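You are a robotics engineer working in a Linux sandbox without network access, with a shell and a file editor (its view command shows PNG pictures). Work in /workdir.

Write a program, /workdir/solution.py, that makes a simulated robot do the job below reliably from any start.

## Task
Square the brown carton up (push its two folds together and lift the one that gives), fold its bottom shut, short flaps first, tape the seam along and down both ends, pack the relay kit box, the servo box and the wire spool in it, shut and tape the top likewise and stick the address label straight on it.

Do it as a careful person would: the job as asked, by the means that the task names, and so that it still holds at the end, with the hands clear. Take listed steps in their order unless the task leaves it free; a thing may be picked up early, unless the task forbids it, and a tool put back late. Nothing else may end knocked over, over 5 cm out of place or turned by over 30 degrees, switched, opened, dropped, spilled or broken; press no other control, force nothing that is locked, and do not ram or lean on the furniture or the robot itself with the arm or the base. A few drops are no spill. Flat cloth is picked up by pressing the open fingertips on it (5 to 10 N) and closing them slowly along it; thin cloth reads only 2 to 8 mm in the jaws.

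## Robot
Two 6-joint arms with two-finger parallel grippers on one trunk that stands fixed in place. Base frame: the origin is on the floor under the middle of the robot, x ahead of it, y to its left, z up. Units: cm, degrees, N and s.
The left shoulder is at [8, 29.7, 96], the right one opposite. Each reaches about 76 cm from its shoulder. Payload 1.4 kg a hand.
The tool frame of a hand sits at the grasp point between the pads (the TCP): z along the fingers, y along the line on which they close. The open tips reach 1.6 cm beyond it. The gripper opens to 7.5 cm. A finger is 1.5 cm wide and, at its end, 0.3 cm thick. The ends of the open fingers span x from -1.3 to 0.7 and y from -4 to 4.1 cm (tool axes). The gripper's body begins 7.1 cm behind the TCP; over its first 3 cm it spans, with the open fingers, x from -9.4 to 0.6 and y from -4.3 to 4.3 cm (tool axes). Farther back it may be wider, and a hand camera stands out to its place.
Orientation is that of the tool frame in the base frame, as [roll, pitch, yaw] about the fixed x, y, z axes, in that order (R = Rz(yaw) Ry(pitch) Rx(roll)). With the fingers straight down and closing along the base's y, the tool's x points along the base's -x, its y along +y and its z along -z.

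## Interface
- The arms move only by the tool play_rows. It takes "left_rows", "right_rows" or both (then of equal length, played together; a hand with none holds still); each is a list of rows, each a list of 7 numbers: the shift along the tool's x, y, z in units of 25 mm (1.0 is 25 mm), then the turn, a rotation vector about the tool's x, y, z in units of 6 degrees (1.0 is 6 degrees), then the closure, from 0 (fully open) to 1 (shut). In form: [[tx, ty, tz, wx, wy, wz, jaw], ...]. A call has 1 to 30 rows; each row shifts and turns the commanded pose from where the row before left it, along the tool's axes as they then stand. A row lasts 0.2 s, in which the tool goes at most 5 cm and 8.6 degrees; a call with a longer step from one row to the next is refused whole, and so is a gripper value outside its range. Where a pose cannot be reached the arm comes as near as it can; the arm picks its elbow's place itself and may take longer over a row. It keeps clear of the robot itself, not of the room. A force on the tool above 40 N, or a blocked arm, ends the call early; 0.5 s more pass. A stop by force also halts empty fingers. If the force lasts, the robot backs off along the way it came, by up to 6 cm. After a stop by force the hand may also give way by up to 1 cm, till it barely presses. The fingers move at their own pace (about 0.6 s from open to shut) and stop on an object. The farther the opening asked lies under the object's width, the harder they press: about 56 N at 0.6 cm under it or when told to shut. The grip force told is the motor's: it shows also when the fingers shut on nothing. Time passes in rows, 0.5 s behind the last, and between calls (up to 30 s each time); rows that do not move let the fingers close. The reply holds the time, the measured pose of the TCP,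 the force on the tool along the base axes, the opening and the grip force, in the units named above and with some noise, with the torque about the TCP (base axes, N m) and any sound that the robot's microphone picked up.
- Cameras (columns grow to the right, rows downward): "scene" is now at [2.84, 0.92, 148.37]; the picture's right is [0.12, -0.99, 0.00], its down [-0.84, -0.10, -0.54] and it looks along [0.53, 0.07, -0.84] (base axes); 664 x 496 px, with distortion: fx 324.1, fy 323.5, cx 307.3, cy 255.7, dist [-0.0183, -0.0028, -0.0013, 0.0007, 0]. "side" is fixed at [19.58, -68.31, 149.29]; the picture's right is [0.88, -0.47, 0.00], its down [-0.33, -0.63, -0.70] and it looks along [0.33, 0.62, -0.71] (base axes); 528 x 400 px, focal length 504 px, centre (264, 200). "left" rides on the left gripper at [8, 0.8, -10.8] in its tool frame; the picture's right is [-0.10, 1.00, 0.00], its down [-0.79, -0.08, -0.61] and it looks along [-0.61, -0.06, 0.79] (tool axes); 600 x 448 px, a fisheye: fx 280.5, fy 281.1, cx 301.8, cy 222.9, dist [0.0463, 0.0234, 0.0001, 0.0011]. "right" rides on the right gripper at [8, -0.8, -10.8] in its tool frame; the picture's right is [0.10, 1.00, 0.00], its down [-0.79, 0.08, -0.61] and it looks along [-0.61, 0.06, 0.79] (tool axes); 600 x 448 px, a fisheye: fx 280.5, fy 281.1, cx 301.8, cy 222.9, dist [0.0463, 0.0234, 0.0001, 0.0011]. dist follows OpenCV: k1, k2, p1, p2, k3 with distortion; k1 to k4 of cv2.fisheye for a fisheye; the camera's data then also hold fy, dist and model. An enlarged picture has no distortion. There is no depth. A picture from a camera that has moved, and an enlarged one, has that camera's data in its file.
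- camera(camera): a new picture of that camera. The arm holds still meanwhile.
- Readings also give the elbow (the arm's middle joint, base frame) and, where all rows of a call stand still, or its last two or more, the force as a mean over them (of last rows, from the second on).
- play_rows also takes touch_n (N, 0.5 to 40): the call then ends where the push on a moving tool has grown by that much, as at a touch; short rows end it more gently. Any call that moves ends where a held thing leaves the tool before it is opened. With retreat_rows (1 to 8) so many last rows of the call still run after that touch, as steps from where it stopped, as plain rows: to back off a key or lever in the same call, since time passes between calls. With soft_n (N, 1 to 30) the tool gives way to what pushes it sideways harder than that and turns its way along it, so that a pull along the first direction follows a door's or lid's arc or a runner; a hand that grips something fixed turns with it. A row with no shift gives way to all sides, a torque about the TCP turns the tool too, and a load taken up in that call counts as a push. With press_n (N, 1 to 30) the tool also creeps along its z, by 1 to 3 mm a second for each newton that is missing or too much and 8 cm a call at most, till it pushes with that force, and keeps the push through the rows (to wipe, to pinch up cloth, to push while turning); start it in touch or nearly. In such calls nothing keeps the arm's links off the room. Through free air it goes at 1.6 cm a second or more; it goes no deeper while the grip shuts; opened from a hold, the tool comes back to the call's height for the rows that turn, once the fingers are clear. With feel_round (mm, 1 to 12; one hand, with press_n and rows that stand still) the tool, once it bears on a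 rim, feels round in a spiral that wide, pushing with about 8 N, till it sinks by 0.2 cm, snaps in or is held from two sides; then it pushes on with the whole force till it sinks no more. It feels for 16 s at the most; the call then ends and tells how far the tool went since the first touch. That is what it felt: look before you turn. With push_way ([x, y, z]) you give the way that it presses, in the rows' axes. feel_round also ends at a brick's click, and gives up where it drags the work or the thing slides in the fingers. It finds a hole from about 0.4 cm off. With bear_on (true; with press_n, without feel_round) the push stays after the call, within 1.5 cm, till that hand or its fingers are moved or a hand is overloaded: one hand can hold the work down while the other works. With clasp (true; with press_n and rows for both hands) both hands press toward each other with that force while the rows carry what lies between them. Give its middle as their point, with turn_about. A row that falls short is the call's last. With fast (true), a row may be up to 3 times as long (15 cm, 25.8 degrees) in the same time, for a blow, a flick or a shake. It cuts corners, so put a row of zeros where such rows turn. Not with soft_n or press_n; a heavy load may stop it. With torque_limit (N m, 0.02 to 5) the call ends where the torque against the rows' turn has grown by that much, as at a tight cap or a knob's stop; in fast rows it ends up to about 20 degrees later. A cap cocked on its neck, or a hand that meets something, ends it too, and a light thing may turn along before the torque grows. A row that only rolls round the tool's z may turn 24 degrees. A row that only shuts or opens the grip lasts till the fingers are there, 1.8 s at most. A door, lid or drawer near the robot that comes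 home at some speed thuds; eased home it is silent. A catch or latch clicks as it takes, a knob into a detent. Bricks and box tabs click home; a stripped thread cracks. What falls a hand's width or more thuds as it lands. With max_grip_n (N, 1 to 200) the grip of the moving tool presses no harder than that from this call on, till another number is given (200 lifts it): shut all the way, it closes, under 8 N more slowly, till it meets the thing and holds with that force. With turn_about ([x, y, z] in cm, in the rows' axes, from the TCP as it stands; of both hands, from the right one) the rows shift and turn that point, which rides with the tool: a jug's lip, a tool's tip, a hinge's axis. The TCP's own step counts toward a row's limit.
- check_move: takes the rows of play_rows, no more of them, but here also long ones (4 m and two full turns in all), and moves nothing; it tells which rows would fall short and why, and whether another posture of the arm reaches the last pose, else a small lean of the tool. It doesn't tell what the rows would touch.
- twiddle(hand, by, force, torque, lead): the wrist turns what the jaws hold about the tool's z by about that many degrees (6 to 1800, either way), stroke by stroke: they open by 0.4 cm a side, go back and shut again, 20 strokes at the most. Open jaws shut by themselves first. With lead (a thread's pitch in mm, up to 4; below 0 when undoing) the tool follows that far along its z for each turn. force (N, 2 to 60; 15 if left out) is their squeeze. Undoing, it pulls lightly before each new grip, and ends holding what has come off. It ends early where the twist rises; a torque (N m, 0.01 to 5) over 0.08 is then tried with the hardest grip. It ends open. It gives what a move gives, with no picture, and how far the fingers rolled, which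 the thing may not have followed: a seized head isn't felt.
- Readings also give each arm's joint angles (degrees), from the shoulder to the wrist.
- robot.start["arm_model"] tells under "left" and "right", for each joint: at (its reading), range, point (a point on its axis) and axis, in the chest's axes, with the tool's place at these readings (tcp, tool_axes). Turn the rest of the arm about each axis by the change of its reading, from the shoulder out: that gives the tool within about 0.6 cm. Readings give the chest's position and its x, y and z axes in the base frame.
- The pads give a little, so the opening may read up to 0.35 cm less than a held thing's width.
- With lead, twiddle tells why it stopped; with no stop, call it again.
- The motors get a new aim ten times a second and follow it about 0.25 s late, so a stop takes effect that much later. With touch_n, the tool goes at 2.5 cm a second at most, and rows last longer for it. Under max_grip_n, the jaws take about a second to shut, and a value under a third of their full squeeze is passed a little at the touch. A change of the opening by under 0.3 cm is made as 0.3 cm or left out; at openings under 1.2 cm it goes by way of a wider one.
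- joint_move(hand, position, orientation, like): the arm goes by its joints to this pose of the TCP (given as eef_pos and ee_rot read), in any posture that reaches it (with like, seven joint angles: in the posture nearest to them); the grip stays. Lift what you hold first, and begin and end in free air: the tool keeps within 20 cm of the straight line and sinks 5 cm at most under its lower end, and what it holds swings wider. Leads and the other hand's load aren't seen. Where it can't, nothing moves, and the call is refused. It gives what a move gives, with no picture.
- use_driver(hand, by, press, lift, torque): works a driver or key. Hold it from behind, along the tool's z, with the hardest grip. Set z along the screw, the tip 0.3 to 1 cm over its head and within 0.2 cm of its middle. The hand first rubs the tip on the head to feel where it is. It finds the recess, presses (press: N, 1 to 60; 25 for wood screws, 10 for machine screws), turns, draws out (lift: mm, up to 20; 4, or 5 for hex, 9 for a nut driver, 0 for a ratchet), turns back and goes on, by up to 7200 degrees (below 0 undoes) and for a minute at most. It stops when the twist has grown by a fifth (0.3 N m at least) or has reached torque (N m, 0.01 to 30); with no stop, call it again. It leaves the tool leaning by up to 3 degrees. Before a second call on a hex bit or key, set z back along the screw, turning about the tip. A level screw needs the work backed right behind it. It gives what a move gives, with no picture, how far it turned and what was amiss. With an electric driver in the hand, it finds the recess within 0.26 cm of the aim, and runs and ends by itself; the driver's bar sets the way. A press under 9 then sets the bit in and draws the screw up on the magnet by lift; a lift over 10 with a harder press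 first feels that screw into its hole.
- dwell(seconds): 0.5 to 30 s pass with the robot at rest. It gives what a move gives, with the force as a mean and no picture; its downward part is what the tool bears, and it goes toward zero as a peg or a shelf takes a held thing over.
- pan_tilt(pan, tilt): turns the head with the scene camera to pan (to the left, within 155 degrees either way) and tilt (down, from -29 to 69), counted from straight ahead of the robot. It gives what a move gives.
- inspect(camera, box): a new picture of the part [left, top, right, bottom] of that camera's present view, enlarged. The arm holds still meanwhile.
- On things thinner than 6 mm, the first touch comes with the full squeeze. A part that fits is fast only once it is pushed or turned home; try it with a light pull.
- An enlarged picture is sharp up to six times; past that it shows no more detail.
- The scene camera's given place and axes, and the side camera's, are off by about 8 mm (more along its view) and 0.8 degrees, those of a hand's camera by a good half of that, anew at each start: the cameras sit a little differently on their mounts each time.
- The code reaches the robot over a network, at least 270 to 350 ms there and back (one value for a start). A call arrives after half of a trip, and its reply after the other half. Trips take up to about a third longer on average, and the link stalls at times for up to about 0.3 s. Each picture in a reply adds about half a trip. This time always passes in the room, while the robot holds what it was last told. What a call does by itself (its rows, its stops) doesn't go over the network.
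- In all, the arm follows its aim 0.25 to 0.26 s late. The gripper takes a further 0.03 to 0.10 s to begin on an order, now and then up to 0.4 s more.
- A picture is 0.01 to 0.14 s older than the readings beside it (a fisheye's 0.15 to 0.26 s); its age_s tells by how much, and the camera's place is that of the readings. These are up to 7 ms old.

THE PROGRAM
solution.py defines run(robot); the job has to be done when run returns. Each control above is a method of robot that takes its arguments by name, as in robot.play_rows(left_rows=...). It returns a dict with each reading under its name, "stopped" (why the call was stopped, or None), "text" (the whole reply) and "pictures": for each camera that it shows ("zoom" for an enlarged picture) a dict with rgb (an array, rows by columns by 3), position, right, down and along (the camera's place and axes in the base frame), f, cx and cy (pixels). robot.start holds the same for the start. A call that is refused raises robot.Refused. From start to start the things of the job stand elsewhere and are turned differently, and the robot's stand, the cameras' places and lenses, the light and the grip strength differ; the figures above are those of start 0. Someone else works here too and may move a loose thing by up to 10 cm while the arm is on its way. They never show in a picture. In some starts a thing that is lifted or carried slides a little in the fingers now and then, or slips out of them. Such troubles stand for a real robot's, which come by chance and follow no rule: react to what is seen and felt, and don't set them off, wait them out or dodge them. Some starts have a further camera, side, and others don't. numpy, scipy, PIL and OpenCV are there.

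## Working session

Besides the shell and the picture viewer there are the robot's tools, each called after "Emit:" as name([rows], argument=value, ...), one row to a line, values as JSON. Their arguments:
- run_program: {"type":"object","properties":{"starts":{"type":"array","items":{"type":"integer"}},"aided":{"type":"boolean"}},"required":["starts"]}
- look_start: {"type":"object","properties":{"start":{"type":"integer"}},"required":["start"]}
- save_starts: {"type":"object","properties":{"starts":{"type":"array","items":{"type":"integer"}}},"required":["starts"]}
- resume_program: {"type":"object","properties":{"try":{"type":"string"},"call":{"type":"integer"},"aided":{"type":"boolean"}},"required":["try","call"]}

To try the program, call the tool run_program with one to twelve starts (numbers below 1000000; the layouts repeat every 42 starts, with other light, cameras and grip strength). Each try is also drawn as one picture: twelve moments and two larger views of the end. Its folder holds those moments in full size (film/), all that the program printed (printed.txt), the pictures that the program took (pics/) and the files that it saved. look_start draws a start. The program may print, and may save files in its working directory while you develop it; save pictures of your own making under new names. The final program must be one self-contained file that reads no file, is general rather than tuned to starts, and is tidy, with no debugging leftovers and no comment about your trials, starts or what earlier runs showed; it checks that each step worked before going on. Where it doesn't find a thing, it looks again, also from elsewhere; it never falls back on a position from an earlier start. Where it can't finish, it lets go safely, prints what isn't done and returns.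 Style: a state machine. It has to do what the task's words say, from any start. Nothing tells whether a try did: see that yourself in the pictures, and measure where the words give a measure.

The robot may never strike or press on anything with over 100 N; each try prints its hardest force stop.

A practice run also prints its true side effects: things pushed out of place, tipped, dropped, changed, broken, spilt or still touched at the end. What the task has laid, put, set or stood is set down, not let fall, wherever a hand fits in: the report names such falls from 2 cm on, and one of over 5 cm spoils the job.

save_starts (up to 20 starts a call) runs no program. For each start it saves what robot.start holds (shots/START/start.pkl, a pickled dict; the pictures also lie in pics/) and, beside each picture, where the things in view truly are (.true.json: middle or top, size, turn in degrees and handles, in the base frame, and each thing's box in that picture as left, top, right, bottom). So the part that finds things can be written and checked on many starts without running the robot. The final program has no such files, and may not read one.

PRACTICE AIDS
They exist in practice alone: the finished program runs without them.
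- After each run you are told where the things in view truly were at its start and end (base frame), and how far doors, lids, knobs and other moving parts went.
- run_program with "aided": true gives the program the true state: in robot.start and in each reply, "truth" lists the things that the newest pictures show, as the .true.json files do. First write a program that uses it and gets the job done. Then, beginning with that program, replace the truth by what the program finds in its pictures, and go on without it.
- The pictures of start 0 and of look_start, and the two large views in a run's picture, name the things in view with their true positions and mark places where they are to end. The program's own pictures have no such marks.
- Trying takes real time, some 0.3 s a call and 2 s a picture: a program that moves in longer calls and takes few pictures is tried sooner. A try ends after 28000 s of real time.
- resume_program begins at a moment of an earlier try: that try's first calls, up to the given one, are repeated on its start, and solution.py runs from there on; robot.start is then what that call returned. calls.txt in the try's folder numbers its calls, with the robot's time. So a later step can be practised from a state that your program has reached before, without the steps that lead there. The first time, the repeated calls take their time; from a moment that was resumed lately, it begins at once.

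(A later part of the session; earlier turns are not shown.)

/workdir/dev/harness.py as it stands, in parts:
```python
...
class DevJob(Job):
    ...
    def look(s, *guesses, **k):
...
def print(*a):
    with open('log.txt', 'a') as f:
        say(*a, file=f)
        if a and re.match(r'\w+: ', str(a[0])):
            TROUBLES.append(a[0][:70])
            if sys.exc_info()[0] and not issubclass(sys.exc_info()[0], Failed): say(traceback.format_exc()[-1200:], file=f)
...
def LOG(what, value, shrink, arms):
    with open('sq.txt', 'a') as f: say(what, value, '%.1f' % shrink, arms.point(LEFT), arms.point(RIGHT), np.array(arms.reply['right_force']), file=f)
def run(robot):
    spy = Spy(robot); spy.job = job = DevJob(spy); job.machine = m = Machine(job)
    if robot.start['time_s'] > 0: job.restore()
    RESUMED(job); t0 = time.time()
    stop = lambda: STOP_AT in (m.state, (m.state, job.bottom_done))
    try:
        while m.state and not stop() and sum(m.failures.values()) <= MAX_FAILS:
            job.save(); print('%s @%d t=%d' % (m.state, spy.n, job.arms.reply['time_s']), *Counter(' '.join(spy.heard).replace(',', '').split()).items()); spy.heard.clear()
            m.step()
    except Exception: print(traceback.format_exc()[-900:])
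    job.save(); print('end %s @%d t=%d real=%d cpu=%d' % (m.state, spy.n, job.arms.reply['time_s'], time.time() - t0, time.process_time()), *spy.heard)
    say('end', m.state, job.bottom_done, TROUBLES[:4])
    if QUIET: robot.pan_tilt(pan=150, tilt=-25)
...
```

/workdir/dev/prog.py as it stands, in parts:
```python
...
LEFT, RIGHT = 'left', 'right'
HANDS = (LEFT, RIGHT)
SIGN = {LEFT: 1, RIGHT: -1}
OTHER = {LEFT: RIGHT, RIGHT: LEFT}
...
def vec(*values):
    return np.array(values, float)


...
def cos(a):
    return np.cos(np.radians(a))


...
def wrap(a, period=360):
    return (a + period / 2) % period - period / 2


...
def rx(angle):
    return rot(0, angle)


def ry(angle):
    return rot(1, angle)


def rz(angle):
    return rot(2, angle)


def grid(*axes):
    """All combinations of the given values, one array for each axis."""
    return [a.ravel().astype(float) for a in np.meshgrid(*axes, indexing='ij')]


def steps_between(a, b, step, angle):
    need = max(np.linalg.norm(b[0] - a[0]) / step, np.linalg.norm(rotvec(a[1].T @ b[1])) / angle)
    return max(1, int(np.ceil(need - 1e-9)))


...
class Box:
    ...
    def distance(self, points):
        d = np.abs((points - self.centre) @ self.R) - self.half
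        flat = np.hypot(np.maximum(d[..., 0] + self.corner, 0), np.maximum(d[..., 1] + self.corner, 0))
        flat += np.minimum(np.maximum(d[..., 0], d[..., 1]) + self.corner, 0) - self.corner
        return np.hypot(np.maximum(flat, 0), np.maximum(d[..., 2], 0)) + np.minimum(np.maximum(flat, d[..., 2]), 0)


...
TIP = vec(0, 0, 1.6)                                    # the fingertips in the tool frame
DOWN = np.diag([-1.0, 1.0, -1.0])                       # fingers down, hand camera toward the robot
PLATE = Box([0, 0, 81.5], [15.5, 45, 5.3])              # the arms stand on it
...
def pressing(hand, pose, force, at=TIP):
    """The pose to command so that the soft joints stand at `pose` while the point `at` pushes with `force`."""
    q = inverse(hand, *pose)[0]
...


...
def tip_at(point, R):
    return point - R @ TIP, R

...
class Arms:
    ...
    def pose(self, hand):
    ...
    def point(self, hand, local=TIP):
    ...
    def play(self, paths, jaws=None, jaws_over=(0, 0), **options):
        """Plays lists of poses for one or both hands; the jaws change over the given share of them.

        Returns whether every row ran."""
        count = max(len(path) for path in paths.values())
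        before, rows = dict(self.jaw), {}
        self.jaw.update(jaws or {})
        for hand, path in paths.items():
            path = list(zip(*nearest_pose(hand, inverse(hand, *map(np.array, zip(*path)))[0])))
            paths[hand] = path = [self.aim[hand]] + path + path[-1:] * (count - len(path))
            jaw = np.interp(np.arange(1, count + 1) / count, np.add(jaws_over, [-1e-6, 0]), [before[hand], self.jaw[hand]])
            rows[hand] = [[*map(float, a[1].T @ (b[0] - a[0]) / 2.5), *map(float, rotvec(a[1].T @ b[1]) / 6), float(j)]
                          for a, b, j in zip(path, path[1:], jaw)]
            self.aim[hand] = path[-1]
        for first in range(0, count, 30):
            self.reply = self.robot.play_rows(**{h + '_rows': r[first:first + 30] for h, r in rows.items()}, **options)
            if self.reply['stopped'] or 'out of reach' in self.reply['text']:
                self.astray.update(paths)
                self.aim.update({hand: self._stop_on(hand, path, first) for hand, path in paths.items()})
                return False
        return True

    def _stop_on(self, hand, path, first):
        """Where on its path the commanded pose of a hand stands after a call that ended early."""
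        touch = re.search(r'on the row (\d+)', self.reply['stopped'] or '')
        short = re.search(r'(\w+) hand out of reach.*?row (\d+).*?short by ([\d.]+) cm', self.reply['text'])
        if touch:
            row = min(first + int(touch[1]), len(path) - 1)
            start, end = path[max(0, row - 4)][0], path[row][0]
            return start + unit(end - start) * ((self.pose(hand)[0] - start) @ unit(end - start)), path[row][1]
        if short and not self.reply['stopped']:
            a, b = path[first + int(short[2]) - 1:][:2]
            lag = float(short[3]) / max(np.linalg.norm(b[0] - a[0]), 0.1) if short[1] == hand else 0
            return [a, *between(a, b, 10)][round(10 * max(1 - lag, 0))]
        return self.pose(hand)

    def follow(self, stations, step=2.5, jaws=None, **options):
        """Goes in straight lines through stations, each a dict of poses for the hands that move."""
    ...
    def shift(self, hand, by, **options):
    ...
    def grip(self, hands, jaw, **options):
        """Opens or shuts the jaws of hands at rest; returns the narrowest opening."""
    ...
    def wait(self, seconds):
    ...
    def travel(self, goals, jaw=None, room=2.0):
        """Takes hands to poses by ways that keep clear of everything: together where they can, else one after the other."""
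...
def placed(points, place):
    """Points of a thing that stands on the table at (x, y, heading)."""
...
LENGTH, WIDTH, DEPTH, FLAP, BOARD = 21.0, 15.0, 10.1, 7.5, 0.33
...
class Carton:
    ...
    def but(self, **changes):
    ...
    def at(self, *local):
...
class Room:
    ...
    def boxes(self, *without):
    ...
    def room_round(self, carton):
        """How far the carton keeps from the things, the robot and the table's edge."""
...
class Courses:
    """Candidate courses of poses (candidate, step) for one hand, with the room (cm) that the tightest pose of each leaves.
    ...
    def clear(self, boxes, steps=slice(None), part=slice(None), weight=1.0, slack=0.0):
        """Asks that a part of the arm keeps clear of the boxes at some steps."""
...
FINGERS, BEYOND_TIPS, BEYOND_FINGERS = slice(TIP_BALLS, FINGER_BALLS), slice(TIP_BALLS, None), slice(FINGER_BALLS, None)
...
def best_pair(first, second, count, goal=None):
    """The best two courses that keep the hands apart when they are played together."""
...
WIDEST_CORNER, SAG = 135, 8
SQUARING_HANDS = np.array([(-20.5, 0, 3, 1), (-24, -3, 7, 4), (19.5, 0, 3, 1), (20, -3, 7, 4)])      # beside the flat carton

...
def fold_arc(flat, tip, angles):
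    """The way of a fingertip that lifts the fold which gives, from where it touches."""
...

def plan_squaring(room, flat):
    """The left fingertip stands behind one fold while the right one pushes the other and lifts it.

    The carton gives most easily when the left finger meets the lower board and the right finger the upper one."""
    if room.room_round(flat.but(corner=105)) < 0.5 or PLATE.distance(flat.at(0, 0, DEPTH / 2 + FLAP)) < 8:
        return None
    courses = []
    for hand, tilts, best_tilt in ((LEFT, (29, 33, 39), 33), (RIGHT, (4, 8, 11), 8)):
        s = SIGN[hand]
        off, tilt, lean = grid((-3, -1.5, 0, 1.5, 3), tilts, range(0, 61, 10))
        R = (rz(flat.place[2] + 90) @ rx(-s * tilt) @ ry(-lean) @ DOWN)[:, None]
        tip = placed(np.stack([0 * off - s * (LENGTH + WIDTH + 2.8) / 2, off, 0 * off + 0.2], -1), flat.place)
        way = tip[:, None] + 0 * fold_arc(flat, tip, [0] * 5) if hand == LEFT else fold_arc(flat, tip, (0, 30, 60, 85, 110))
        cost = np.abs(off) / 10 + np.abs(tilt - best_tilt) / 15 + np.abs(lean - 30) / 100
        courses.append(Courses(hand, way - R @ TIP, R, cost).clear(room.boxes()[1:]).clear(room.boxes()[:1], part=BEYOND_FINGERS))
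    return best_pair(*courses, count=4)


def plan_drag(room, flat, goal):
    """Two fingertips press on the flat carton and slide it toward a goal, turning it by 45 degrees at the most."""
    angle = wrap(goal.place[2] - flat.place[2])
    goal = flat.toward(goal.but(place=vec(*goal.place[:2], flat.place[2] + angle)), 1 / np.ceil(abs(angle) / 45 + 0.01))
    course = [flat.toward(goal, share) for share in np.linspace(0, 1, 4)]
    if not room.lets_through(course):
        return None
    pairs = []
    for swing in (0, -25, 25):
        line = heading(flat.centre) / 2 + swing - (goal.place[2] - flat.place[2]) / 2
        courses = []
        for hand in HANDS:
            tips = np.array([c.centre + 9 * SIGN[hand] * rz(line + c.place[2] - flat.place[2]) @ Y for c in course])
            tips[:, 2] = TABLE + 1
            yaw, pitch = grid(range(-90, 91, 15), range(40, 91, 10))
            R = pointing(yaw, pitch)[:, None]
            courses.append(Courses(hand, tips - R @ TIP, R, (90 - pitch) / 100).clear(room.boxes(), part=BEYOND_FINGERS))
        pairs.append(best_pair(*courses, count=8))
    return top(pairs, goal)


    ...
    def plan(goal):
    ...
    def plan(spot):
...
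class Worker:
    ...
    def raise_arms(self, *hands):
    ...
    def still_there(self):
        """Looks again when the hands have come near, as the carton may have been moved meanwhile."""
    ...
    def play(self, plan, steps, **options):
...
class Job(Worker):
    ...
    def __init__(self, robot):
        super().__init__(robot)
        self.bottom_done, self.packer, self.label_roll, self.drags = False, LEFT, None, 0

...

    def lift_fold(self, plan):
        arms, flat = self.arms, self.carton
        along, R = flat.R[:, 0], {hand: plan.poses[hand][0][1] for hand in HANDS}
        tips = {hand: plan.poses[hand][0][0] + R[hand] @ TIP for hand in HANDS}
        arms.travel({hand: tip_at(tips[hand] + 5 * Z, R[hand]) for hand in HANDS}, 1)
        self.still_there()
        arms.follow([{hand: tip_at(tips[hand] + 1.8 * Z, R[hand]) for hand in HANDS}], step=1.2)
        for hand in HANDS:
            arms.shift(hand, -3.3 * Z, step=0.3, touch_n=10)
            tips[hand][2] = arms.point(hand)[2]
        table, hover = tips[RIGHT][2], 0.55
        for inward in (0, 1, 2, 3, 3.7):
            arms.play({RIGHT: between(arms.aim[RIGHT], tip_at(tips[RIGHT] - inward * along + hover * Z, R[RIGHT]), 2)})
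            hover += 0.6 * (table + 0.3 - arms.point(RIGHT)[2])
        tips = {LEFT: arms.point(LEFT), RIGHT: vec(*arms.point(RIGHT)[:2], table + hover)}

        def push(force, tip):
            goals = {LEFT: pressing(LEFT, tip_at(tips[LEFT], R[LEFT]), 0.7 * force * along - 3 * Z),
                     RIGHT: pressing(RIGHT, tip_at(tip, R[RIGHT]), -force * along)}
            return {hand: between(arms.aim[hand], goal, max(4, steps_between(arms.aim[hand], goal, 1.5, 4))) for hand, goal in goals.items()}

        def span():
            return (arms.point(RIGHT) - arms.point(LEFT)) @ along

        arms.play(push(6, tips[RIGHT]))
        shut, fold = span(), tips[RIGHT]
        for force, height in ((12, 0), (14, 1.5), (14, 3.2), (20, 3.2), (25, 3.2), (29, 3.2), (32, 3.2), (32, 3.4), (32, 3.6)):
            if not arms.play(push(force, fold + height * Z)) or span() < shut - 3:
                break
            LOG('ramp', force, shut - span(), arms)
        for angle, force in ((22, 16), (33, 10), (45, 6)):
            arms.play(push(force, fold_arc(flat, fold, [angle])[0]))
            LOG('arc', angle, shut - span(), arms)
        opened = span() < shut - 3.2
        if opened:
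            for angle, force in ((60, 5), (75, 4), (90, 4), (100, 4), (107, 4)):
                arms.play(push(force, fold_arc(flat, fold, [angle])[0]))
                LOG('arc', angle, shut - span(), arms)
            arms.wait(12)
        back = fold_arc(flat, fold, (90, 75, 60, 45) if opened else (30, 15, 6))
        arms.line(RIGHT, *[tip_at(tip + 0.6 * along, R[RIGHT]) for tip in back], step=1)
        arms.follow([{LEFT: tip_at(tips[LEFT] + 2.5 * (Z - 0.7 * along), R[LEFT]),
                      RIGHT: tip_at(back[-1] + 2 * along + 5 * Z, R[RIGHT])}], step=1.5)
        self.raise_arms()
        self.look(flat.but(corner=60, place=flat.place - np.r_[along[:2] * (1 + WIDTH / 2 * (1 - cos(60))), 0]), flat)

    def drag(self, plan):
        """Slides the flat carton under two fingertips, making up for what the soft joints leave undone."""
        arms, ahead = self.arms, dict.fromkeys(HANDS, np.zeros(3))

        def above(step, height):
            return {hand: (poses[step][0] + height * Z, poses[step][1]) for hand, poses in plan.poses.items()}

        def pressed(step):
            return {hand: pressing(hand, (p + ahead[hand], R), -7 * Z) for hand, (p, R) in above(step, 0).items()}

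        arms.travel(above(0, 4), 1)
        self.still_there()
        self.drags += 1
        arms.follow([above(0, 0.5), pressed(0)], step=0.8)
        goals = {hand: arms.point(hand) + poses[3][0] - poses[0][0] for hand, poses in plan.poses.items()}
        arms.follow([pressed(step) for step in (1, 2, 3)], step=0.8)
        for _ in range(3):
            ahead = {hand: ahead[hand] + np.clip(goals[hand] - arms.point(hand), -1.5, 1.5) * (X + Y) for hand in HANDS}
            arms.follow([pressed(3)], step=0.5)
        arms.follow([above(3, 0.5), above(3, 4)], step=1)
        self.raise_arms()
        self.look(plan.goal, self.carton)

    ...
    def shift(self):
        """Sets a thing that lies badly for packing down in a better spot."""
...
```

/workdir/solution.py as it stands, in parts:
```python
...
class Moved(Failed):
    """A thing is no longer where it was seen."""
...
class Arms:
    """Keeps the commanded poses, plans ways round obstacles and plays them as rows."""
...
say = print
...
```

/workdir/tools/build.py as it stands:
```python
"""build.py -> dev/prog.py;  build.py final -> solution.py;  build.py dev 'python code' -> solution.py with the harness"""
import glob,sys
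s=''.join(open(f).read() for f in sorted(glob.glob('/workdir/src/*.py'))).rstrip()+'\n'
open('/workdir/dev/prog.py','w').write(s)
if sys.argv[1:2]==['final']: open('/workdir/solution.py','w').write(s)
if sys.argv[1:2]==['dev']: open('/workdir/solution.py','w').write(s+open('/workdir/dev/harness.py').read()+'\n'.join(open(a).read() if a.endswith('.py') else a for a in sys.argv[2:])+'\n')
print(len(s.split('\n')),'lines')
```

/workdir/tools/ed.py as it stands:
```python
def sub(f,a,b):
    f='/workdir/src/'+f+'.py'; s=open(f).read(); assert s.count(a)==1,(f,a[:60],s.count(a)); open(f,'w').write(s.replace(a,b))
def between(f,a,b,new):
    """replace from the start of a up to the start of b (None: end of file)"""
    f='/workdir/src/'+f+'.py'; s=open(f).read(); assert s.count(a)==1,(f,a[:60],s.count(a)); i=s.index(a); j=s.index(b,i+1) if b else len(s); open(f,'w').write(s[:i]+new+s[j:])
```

```bash
cd /workdir && cut -c1-260 runs/066_start132/text.txt | head -18; head -3 runs/066_start132/sq.txt
```

```text
@29 play_rows {} l m[ 42.5  30.2 140. ] aim[ 42.6  30.  140.1] F[ 0.4 -1.3  0.8] w7.5 r m[ 42.6 -29.6 139.6] aim[ 42.6 -30.  140.1] F[ 0.1 -1.  -0.9] w6.0 
@30 play_rows {} l m[34.5  0.1 79.9] aim[34.7 -0.1 80.2] F[2.2 1.4 2.6] w3.0 r m[ 39.4 -40.   80.2] aim[ 39.5 -39.9  80.2] F[-0.2  0.5  2.4] w3.0 
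@31 play_rows {} l m[34.6  0.1 80. ] aim[34.7 -0.1 80.2] F[ 0.9 -0.6  2.2] w0.0 r m[ 39.4 -40.   80.2] aim[ 39.5 -39.9  80.2] F[-0.7  0.8  2.1] w3.0 
@32 play_rows {} l m[34.6  0.1 80. ] aim[34.7 -0.1 80.2] F[ 0.5 -0.8  1.7] w0.0 r m[ 39.4 -40.   80.2] aim[ 39.5 -39.9  80.2] F[ 1.3 -0.1  2. ] w0.0 
@33 play_rows {} l m[34.2  0.2 76.8] aim[34.7 -0.1 77. ] F[1.3 1.7 3. ] w0.0 r m[ 39.3 -39.8  77. ] aim[ 39.5 -39.9  77. ] F[-0.2 -0.2  2.5] w0.0 
@34 play_rows {'touch_n': 10} l m[36.  -0.9 75.5] aim[34.7 -0.1 73.7] F[-1.1  2.7  8.4] w0.0 r m[ 39.4 -39.9  77. ] aim[ 39.5 -39.9  77. ] F[-1.8  1.6  2.9] w0.0 
@35 play_rows {'touch_n': 10} l m[36.1 -1.1 75.8] aim[34.7 -0.1 73.7] F[0.2 0.8 2.1] w0.0 r m[ 39.4 -39.8  75. ] aim[ 39.5 -39.9  73.7] F[ 0.7 -5.7 -1. ] w0.0 stopped in row 11 (right hand): the force on the tool changed by as much as was asked; the commanded 
@36 play_rows {} l m[36.  -2.8 78.3] aim[34.8 -1.7 76.1] F[-1.7  4.   3.3] w0.0 r m[ 39.4 -39.8  75. ] aim[ 39.4 -39.8  75. ] F[ 1.5 -4.3 -2.7] w0.0 
@37 play_rows {} l m[35.2 -2.  76.6] aim[33.9 -0.8 74.4] F[0.3 0.2 2.8] w0.0 r m[ 39.4 -39.8  75. ] aim[ 39.4 -39.8  75. ] F[ 1.3 -4.3 -2.4] w0.0 
@38 play_rows {} l m[35.2 -2.  76.6] aim[33.9 -0.8 74.4] F[ 0.5 -0.3  4.2] w0.0 r m[ 39.6 -39.9  75.7] aim[ 39.5 -39.9  75.8] F[-0.2  0.2 -3.8] w0.0 
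@39 play_rows {} l m[35.2 -2.  76.6] aim[33.9 -0.8 74.4] F[0.5 0.5 3.6] w0.0 r m[ 39.2 -38.9  75.5] aim[ 39.4 -38.9  75.7] F[ 2.9 -3.8 -4.7] w0.0 
@40 play_rows {} l m[35.2 -2.  76.5] aim[33.9 -0.8 74.4] F[-0.3  1.   3.7] w0.0 r m[ 39.2 -37.8  75.5] aim[ 39.3 -37.9  75.7] F[ 2.2 -2.8 -5.1] w0.0 
@41 play_rows {} l m[35.2 -2.  76.5] aim[33.9 -0.8 74.4] F[0.4 0.9 2.6] w0.0 r m[ 39.  -36.9  75.6] aim[ 39.2 -36.9  75.7] F[ 2.9 -4.6 -3.8] w0.0 
@42 play_rows {} l m[35.2 -2.  76.5] aim[33.9 -0.8 74.4] F[0.4 1.1 2.4] w0.0 r m[ 39.2 -36.2  75.5] aim[ 39.2 -36.2  75.7] F[ 1.5 -3.2 -3.6] w0.0 
@43 pan_tilt {'pan': -18.112773177929522, 'tilt': 61.19935367788571} l m[35.2 -1.9 76.5] aim[33.9 -0.8 74.4] F[-1.2  1.5  2.2] w0.0 r m[ 39.2 -36.2  75.5] aim[ 39.2 -36.2  75.7] F[ 2.2 -2.4 -4.8] w0.0 
@46 play_rows {} l m[35.6 -3.4 77.5] aim[34.6 -2.9 75.7] F[-0.9  2.5  1.2] w0.0 r m[ 38.5 -35.   75.7] aim[ 38.2 -34.5  76.1] F[-1.7  1.1  1.9] w0.0 
@47 play_rows {} l m[35.7 -5.  78.9] aim[34.7 -4.7 77.2] F[-0.3  2.  -2.5] w0.0 r m[ 37.3 -33.3  76.2] aim[ 37.2 -32.9  76.6] F[-3.3  1.7  2.7] w0.0 
@48 play_rows {} l m[35.8 -5.6 79.6] aim[34.7 -5.2 77.7] F[ 2.  -0.6 -5.1] w0.0 r m[ 37.2 -32.5  77.2] aim[ 36.9 -32.3  77.8] F[ 1.7 -2.3 -3.2] w0.0 
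== {'left': (33, 0), 'right': (33, 0, 0.52), 'share': 0.9} score 0.7 lean [40, 40]
6 shr 0.0 zL 1.99 zR 0.69 tilt 28 27 w 0.00 F 3 -1 Fz 1 2 (2.0, 0, 74.3, None) None 
12 shr 3.6 zL 3.38 zR 1.22 tilt 33 32 w 0.00 F 2 -2 Fz -2 3 (2.0, 0, 74.3, None) None 
```

```bash
cd /workdir && cat > dev/x_txt.py <<'E'
_play0 = Arms.play
def _play1(s, *a, **k):
    ok = _play0(s, *a, **k)
    if 'touch_n' in k or s.robot.n in (36,): say(s.robot.n, s.reply['text'], s.reply['stopped'], file=open('full.txt', 'a'))
    if s.robot.n > 36: s.robot.job.machine.failures['x'] = 10; raise Moved('over')
    return ok
Arms.play = _play1
E
python3 tools/build.py dev dev/x_sq.py 'VARIANTS=VARIANTS[3:]' dev/x_txt.py; sed -i 's/except Failed as e: say(.failed/except ZeroDivisionError as e: say('"'"'failed/' solution.py
```

```text
2373 lines
```

Emit:
resume_program(try="065_start132", call=28, aided=true)

```text
start 132: the program crashed; ended at 78 s after 9 calls; force stops 0; side effects: none; picture: runs/067_start132/film.png
truly, at the start (base frame, cm): brown carton middle [39.8, -11.9, 74.2], turned -85.0 degrees; relay kit box middle [35.6, 9.4, 75.5], turned -119.0 degrees; brown carton inside top [35.4, -12.2, 81.8], turned -85.0 degrees; servo box middle [33.6, 20.0, 75.7], turned -40.0 degrees; wire spool middle [49.1, 29.8, 75.6], turned 53.0 degrees; address label middle [51.0, 12.8, 81.5], turned -74.0 degrees; brown carton left bottom flap middle [31.1, -9.6, 74.8], turned to 0.0 degrees (shut 90.0, open 0.0); brown carton front bottom flap middle [31.0, -12.6, 74.2], turned to 0.0 degrees (shut 90.0, open 0.0); brown carton left wall middle [39.6, -8.9, 74.8], turned to 2.0 degrees (shut 90.0, open 0.0); brown carton back bottom flap middle [32.2, -27.5, 75.1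], turned to 0.0 degrees (shut 90.0, open 0.0); brown carton left top flap middle [48.0, -8.2, 74.8], turned to 0.0 degrees (shut 90.0, open 0.0); label feeder middle [53.5, 13.5, 77.7], turned -74.0 degrees; brown carton back wall middle [41.0, -26.8, 75.1], turned to 178.0 degrees (shut 90.0, open 0.0); brown carton right bottom flap middle [32.8, -30.5, 74.4], turned to -0.0 degrees (shut 90.0, open 0.0); brown carton front top flap middle [48.7, -11.1, 74.2], turned to 0.0 degrees (shut 90.0, open 0.0); brown carton right wall middle [41.3, -29.8, 74.4], turned to 2.0 degrees (shut 90.0, open 0.0)
truly, at the end (base frame, cm): relay kit box middle [35.6, 9.4, 75.5], turned -119.0 degrees; brown carton inside top [35.6, -11.8, 81.8], turned -89.0 degrees; servo box middle [33.6, 20.0, 75.7], turned -40.0 degrees; wire spool middle [49.1, 29.8, 75.6], turned 53.0 degrees; address label middle [51.0, 12.8, 81.5], turned -74.0 degrees; brown carton left wall middle [40.0, -8.7, 74.8], turned to 2.0 degrees (shut 90.0, open 0.0); brown carton left bottom flap middle [31.5, -8.9, 74.8], turned to 0.0 degrees (shut 90.0, open 0.0); brown carton right wall middle [40.4, -29.7, 74.4], turned to 2.0 degrees (shut 90.0, open 0.0); brown carton front bottom flap middle [31.2, -11.9, 74.2], turned to 0.0 degrees (shut 90.0, open 0.0); brown carton right bottom flap middle [31.9, -29.9, 74.4], turned to -0.0 degrees (shut 90.0, open 0.0); brown carton back wall middle [40.4, -26.7, 75.1], turned to 178.0 degrees (shut 90.0, open 0.0); brown carton right top flap middle [48.9, -29.5, 74.4], turned to 0.0 degrees (shut 90.0, open 0.0); brown carton left top flap middle [48.5, -8.5, 74.8], turned to 0.0 degrees (shut 90.0, open 0.0); red tape gun middle [44.4, -54.2, 76.9], turned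 18.0 degrees; brown carton back bottom flap middle [31.5, -26.9, 75.1], turned to 0.0 degrees (shut 90.0, open 0.0); brown carton front top flap middle [48.9, -11.5, 74.2], turned to 0.0 degrees (shut 90.0, open 0.0)
truly, parts that move: brown carton left bottom flap turns from 90 (shut) to 0 (open) degrees: 0 at the start, 0 to 0 on the way, 0 at the end; brown carton front bottom flap turns from 90 (shut) to 0 (open) degrees: 0 at the start, 0 to 0 on the way, 0 at the end; brown carton left wall turns from 90 (shut) to 0 (open) degrees: 2 at the start, 2 to 2 on the way, 2 at the end; brown carton back bottom flap turns from 90 (shut) to 0 (open) degrees: 0 at the start, 0 to 0 on the way, 0 at the end; brown carton left top flap turns from 90 (shut) to 0 (open) degrees: 0 at the start, 0 to 0 on the way, 0 at the end; brown carton back wall turns from 90 (shut) to 0 (open) degrees: 178 at the start, 178 to 178 on the way, 178 at the end; brown carton right bottom flap turns from 90 (shut) to 0 (open) degrees: -0 at the start, -0 to -0 on the way, -0 at the end; brown carton front top flap turns from 90 (shut) to 0 (open) degrees: 0 at the start, 0 to 0 on the way, 0 at the end
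Traceback (most recent call last):
  File "solution.py", line 2486, in run
    job.save(); print('end %s @%d t=%d real=%d cpu=%d' % (m.state, spy.n, job.arms.reply['time_s'], time.time() - t0, time.process_time()), *spy.heard)
    ~~~~~~~~^^
  File "solution.py", line 2440, in save
    s.arms.play({LEFT: [s.arms.aim[LEFT]]})
    ~~~~~~~~~~~^^^^^^^^^^^^^^^^^^^^^^^^^^^^
  File "solution.py", line 2571, in _play1
    if s.robot.n > 36: s.robot.job.machine.failures['x'] = 10; raise Moved('over')
                                                               ^^^^^^^^^^^^^^^^^^^
<run_path>.Moved: over
```

```bash
cd /workdir && grep -v "^left_\|^right_\|^chest\|^head\|^time" runs/067_start132/full.txt | cut -c1-600; grep "@3[3-6]" runs/067_start132/text.txt | cut -c1-200
```

```text
35 time_s: 71.3
left joints allow a turn about the tool's z of: [130.0, -60.0]
36 time_s: 74.2
right joints allow a turn about the tool's z of: [140.0, -100.0]
stopped in row 10 (right hand): the force on the tool changed by as much as was asked; the commanded pose now lies on the row's line, as far along as the tool got stopped in row 10 (right hand): the force on the tool changed by as much as was asked; the commanded pose now lies on the row's line, as far along as the tool got
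@33 play_rows {} l m[34.7  0.  80.1] aim[34.7 -0.1 80.2] F[-0.8  3.1  2.2] w0.0 r m[ 39.4 -40.1  80.1] aim[ 39.5 -39.9  80.2] F[-3.2  3.6  1.8] w0.0 
@34 play_rows {} l m[34.3  0.1 76.9] aim[34.7 -0.1 77. ] F[ 1.3 -0.8  4.2] w0.0 r m[ 39.4 -39.9  77. ] aim[ 39.5 -39.9  77. ] F[ 0.8 -1.8  1.5] w0.0 
@35 play_rows {'touch_n': 10} l m[35.9 -0.9 75.5] aim[34.7 -0.1 73.7] F[-1.4  4.4 10.9] w0.0 r m[ 39.4 -39.9  77. ] aim[ 39.5 -39.9  77. ] F[ 0.6 -1.2  0.1] w0.0 
@36 play_rows {'touch_n': 10} l m[36.1 -0.9 75.8] aim[34.7 -0.1 73.7] F[0.5 1.5 1.1] w0.0 r m[ 39.4 -39.7  75. ] aim[ 39.5 -39.9  73.7] F[ 1.6 -4.1 -1.2] w0.0 stopped in row 10 (right hand): the force
```

```bash
cd /workdir
PYTHONPATH=tools python3 - <<'E'
from ed import *
between('k_job','    def lift_fold','    def drag','''    def lift_fold(self, plan):
        """The carton gives only when both fingertips meet the folds between the two boards.

        So they stand on the table: the left ones shut, the right ones opened till the upper finger is as high as its fold."""
        arms, flat = self.arms, self.carton
        along, R = flat.R[:, 0], {hand: plan.poses[hand][0][1] for hand in HANDS}
        tips = {hand: plan.poses[hand][0][0] + R[hand] @ TIP for hand in HANDS}
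        gauge = 1 - ((FOLD_HEIGHT + 0.15 * wrap(-self.squeezes, 3)) / abs(R[RIGHT][2, 1]) - 0.6) / 7.5

        def push(force, tip, down=0):
            forces = {LEFT: 0.9 * force * along - 4 * Z, RIGHT: -force * along - down * Z}
            goals = {hand: pressing(hand, tip_at(at, R[hand]), forces[hand]) for hand, at in ((LEFT, tips[LEFT]), (RIGHT, tip))}
            return arms.play({hand: between(arms.aim[hand], goal, max(4, steps_between(arms.aim[hand], goal, 1.5, 4)))
                              for hand, goal in goals.items()})

        def span():
            return (arms.point(RIGHT) - arms.point(LEFT)) @ along

        arms.travel({hand: tip_at(tips[hand] + 5 * Z, R[hand]) for hand in HANDS}, 1)
        self.still_there()
        self.squeezes += 1
        arms.grip([RIGHT], gauge)
        for below in (0, 0.8, 0.6):
            arms.follow([{hand: tip_at(tips[hand] - below * Z, R[hand]) for hand in HANDS}], step=0.8)
            tips = {hand: vec(*tips[hand][:2], arms.point(hand)[2]) for hand in HANDS}
        push(0, tips[RIGHT] + 0.45 * Z)
        arms.grip([RIGHT], 1)
        arms.shift(RIGHT, -4.8 * along, step=0.5)
        tips = {hand: vec(*arms.point(hand)[:2], tips[hand][2]) for hand in HANDS}
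        push(0, tips[RIGHT] + 1.1 * along + 0.45 * Z)
        arms.grip([RIGHT], gauge)
        push(0, tips[RIGHT] + 1.1 * along, 3)
        fold = tips[RIGHT] + 0.6 * along
        push(8, fold, 3)
        shut = span()
        LOG('set', 8, 0, arms, tips)
        for force, height in ((13, 0), (15, 1.2), (20, 1.6), (25, 2), (29, 2.4)):
            if not push(force, fold + height * Z) or span() < shut - 3:
                break
            LOG('ramp', force, shut - span(), arms, tips)
        for angle, force in ((22, 18), (33, 12), (45, 7)):
            push(force, fold_arc(flat, fold, [angle])[0])
            LOG('arc', angle, shut - span(), arms, tips)
        opened = span() < shut - 3.2
        if opened:
            for angle, force in ((60, 5), (75, 4), (90, 4), (100, 4), (107, 4)):
                push(force, fold_arc(flat, fold, [angle])[0], 2)
                LOG('arc', angle, shut - span(), arms, tips)
            arms.wait(12)
        back = fold_arc(flat, fold, (90, 75, 60, 45) if opened else (30, 15, 6))
        arms.follow([{LEFT: tip_at(tips[LEFT], R[LEFT]), RIGHT: tip_at(tip + 0.6 * along, R[RIGHT])} for tip in back], step=1)
        arms.follow([{LEFT: tip_at(tips[LEFT] + 2.5 * (Z - 0.7 * along), R[LEFT]),
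                      RIGHT: tip_at(back[-1] + 3 * along + 4 * Z, R[RIGHT])}], step=1.5)
        self.raise_arms()
        self.look(flat.but(corner=60, place=flat.place - np.r_[along[:2] * (1.5 + WIDTH / 2 * (1 - cos(60))), 0]), flat)

''')
sub('k_job',"self.label_roll, self.drags = False, LEFT, None, 0","self.label_roll, self.drags, self.squeezes = False, LEFT, None, 0, 0")
between('h_plans','def plan_squaring','def plan_drag','''def plan_squaring(room, flat):
    """The left fingertip stands behind one fold while the right one pushes the other and lifts it."""
    if room.room_round(flat.but(corner=105)) < 0.5 or PLATE.distance(flat.at(0, 0, DEPTH / 2 + FLAP)) < 8:
        return None
    courses = []
    for hand, tilts, opening in ((LEFT, (29, 33, 39), 0), (RIGHT, (22, 27, 33, 39), 1.3)):
        s = SIGN[hand]
        off, tilt, lean = grid((-3, -1.5, 0, 1.5, 3), tilts, range(0, 61, 10))
        R = (rz(flat.place[2] + 90) @ rx(-s * tilt) @ ry(-lean) @ DOWN)[:, None]
        tip = placed(np.stack([0 * off - s * (LENGTH + WIDTH + 3.6 + opening) / 2, off, 0 * off + 0.4], -1), flat.place)
        way = tip[:, None] + 0 * fold_arc(flat, tip, [0] * 5) if hand == LEFT else fold_arc(flat, tip, (0, 30, 60, 85, 115))
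        cost = np.abs(off) / 10 + np.abs(tilt - 33) / 15 + np.abs(lean - 20) / 100
        courses.append(Courses(hand, way - R @ TIP, R, cost, opening).clear(room.boxes()[1:]).clear(room.boxes()[:1], part=BEYOND_FINGERS))
    return best_pair(*courses, count=4)


''')
sub('h_plans',"SQUARING_HANDS = np.array([(-20.5, 0, 3, 1), (-24, -3, 7, 4), (19.5, 0, 3, 1), (20, -3, 7, 4)])      # beside the flat carton",
"FOLD_HEIGHT = 0.87                                      # of the flat carton's fold that gives\nSQUARING_HANDS = np.array([(-21, 0, 3, 1), (-24.5, -3, 7, 4), (21, 0, 3, 1), (24.5, -3, 7, 4)])       # beside the flat carton")
sub('c_motion',"""                self.astray.update(paths)
                self.aim.update({hand: self._stop_on(hand, path, first) for hand, path in paths.items()})
""","""                halted = HANDS if self.reply['stopped'] else paths
                self.astray.update(halted)
                self.aim.update({hand: self._stop_on(hand, paths.get(hand), first) for hand in halted})
""")
between('c_motion',"        touch = re.search","        if short and not","""        short = re.search(r'(\\w+) hand out of reach.*?row (\\d+).*?short by ([\\d.]+) cm', self.reply['text'])
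""")
s=open('/workdir/dev/harness.py').read()
i=s.index('def LOG'); j=s.index('def run(')
s=s[:i]+'''def LOG(what, value, shrink, arms, tips):
    T = {t['name']: t for t in arms.reply.get('truth') or []}; w = T.get('brown carton right wall') or T.get('brown carton left wall')
    with open('sq.txt', 'a') as f: say(what, value, 'th', w and w['now'], 'shr %.1f' % shrink, 'L', arms.point(LEFT) - tips[LEFT], 'R', arms.point(RIGHT) - tips[RIGHT], 'F', np.array(arms.reply['right_force']), 'w', arms.opening(RIGHT), T.get('brown carton', {}).get('foot_top_z'), file=f)
'''+s[j:]
open('/workdir/dev/harness.py','w').write(s)
E
grep -n "touch_n\|wrap(-self" src/*.py; python3 -c "
for k in range(5): print((-k+1.5)%3-1.5)"; python3 tools/build.py dev; (timeout 560 python3 dev/mock2.py stand_up 0 1 2 3 4 5 6 7 8 9 10 11 12 13 14 15 16 17 18 19 20 > /tmp/m1.txt 2>&1 &  timeout 560 python3 dev/mock2.py stand_up 21 22 23 24 25 26 27 28 29 30 31 32 33 34 35 36 37 38 39 40 41 > /tmp/m2.txt 2>&1; wait); cat /tmp/m1.txt /tmp/m2.txt | cut -c1-200; rm -f sq.txt log.txt
```

```text
src/k_job.py:72:        gauge = 1 - ((FOLD_HEIGHT + 0.15 * wrap(-self.squeezes, 3)) / abs(R[RIGHT][2, 1]) - 0.6) / 7.5
0.0
-1.0
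1.0
0.0
-1.0
2378 lines
0 | park_gun | square_up  t=87 cpu=0
1 | park_gun (6s) | square_up | square_up  t=91 cpu=8
2 | park_gun | square_up  t=89 cpu=0
3 | park_gun | square_up  t=88 cpu=3
4 | park_gun | square_up  t=91 cpu=0
5 | park_gun | square_up  t=89 cpu=0
6 | park_gun | square_up  t=88 cpu=2
7 | park_gun | square_up | square_up | square_up | square_up  t=166 cpu=2
8 | park_gun | square_up  t=90 cpu=1
9 | park_gun | square_up | square_up  t=93 cpu=3
10 | park_gun | square_up  t=90 cpu=0
11 | park_gun | square_up  t=89 cpu=0
12 | park_gun | square_up  t=88 cpu=0
13 | park_gun | square_up | square_up  t=119 cpu=3
14 | park_gun | square_up  t=89 cpu=1
15 | park_gun | square_up | square_up  t=118 cpu=2
16 | park_gun | square_up  t=89 cpu=0
17 | park_gun | square_up  t=89 cpu=0
18 | park_gun | square_up | square_up  t=112 cpu=4
19 | park_gun | square_up  t=90 cpu=4
20 | park_gun | square_up | square_up  t=113 cpu=2
21 | park_gun | square_up | square_up  t=117 cpu=2
22 | park_gun | square_up  t=90 cpu=0
23 | park_gun | square_up  t=90 cpu=2
24 | park_gun | square_up  t=90 cpu=1
25 | park_gun | square_up  t=88 cpu=2
26 | park_gun (7s) | square_up | square_up  t=86 cpu=8
27 | park_gun | square_up | square_up  t=92 cpu=1
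28 | park_gun | square_up | square_up  t=113 cpu=1
29 | park_gun | square_up  t=63 cpu=5
30 | park_gun | square_up | square_up  t=91 cpu=6
31 | park_gun | square_up | square_up  t=90 cpu=6
32 | park_gun | square_up  t=92 cpu=3
33 | park_gun | square_up | square_up  t=114 cpu=1
34 | park_gun | square_up | square_up  t=86 cpu=5
35 | park_gun | square_up  t=89 cpu=0
36 | park_gun | square_up  t=88 cpu=0
37 | park_gun | square_up | square_up  t=116 cpu=1
38 | park_gun | square_up | square_up  t=87 cpu=4
39 | park_gun | square_up  t=89 cpu=1
40 | park_gun | square_up | square_up  t=118 cpu=1
41 | park_gun | square_up  t=89 cpu=0
```

```bash
cd /workdir && python3 tools/build.py dev 'MAX_FAILS=3.9'
```

```text
2378 lines
```

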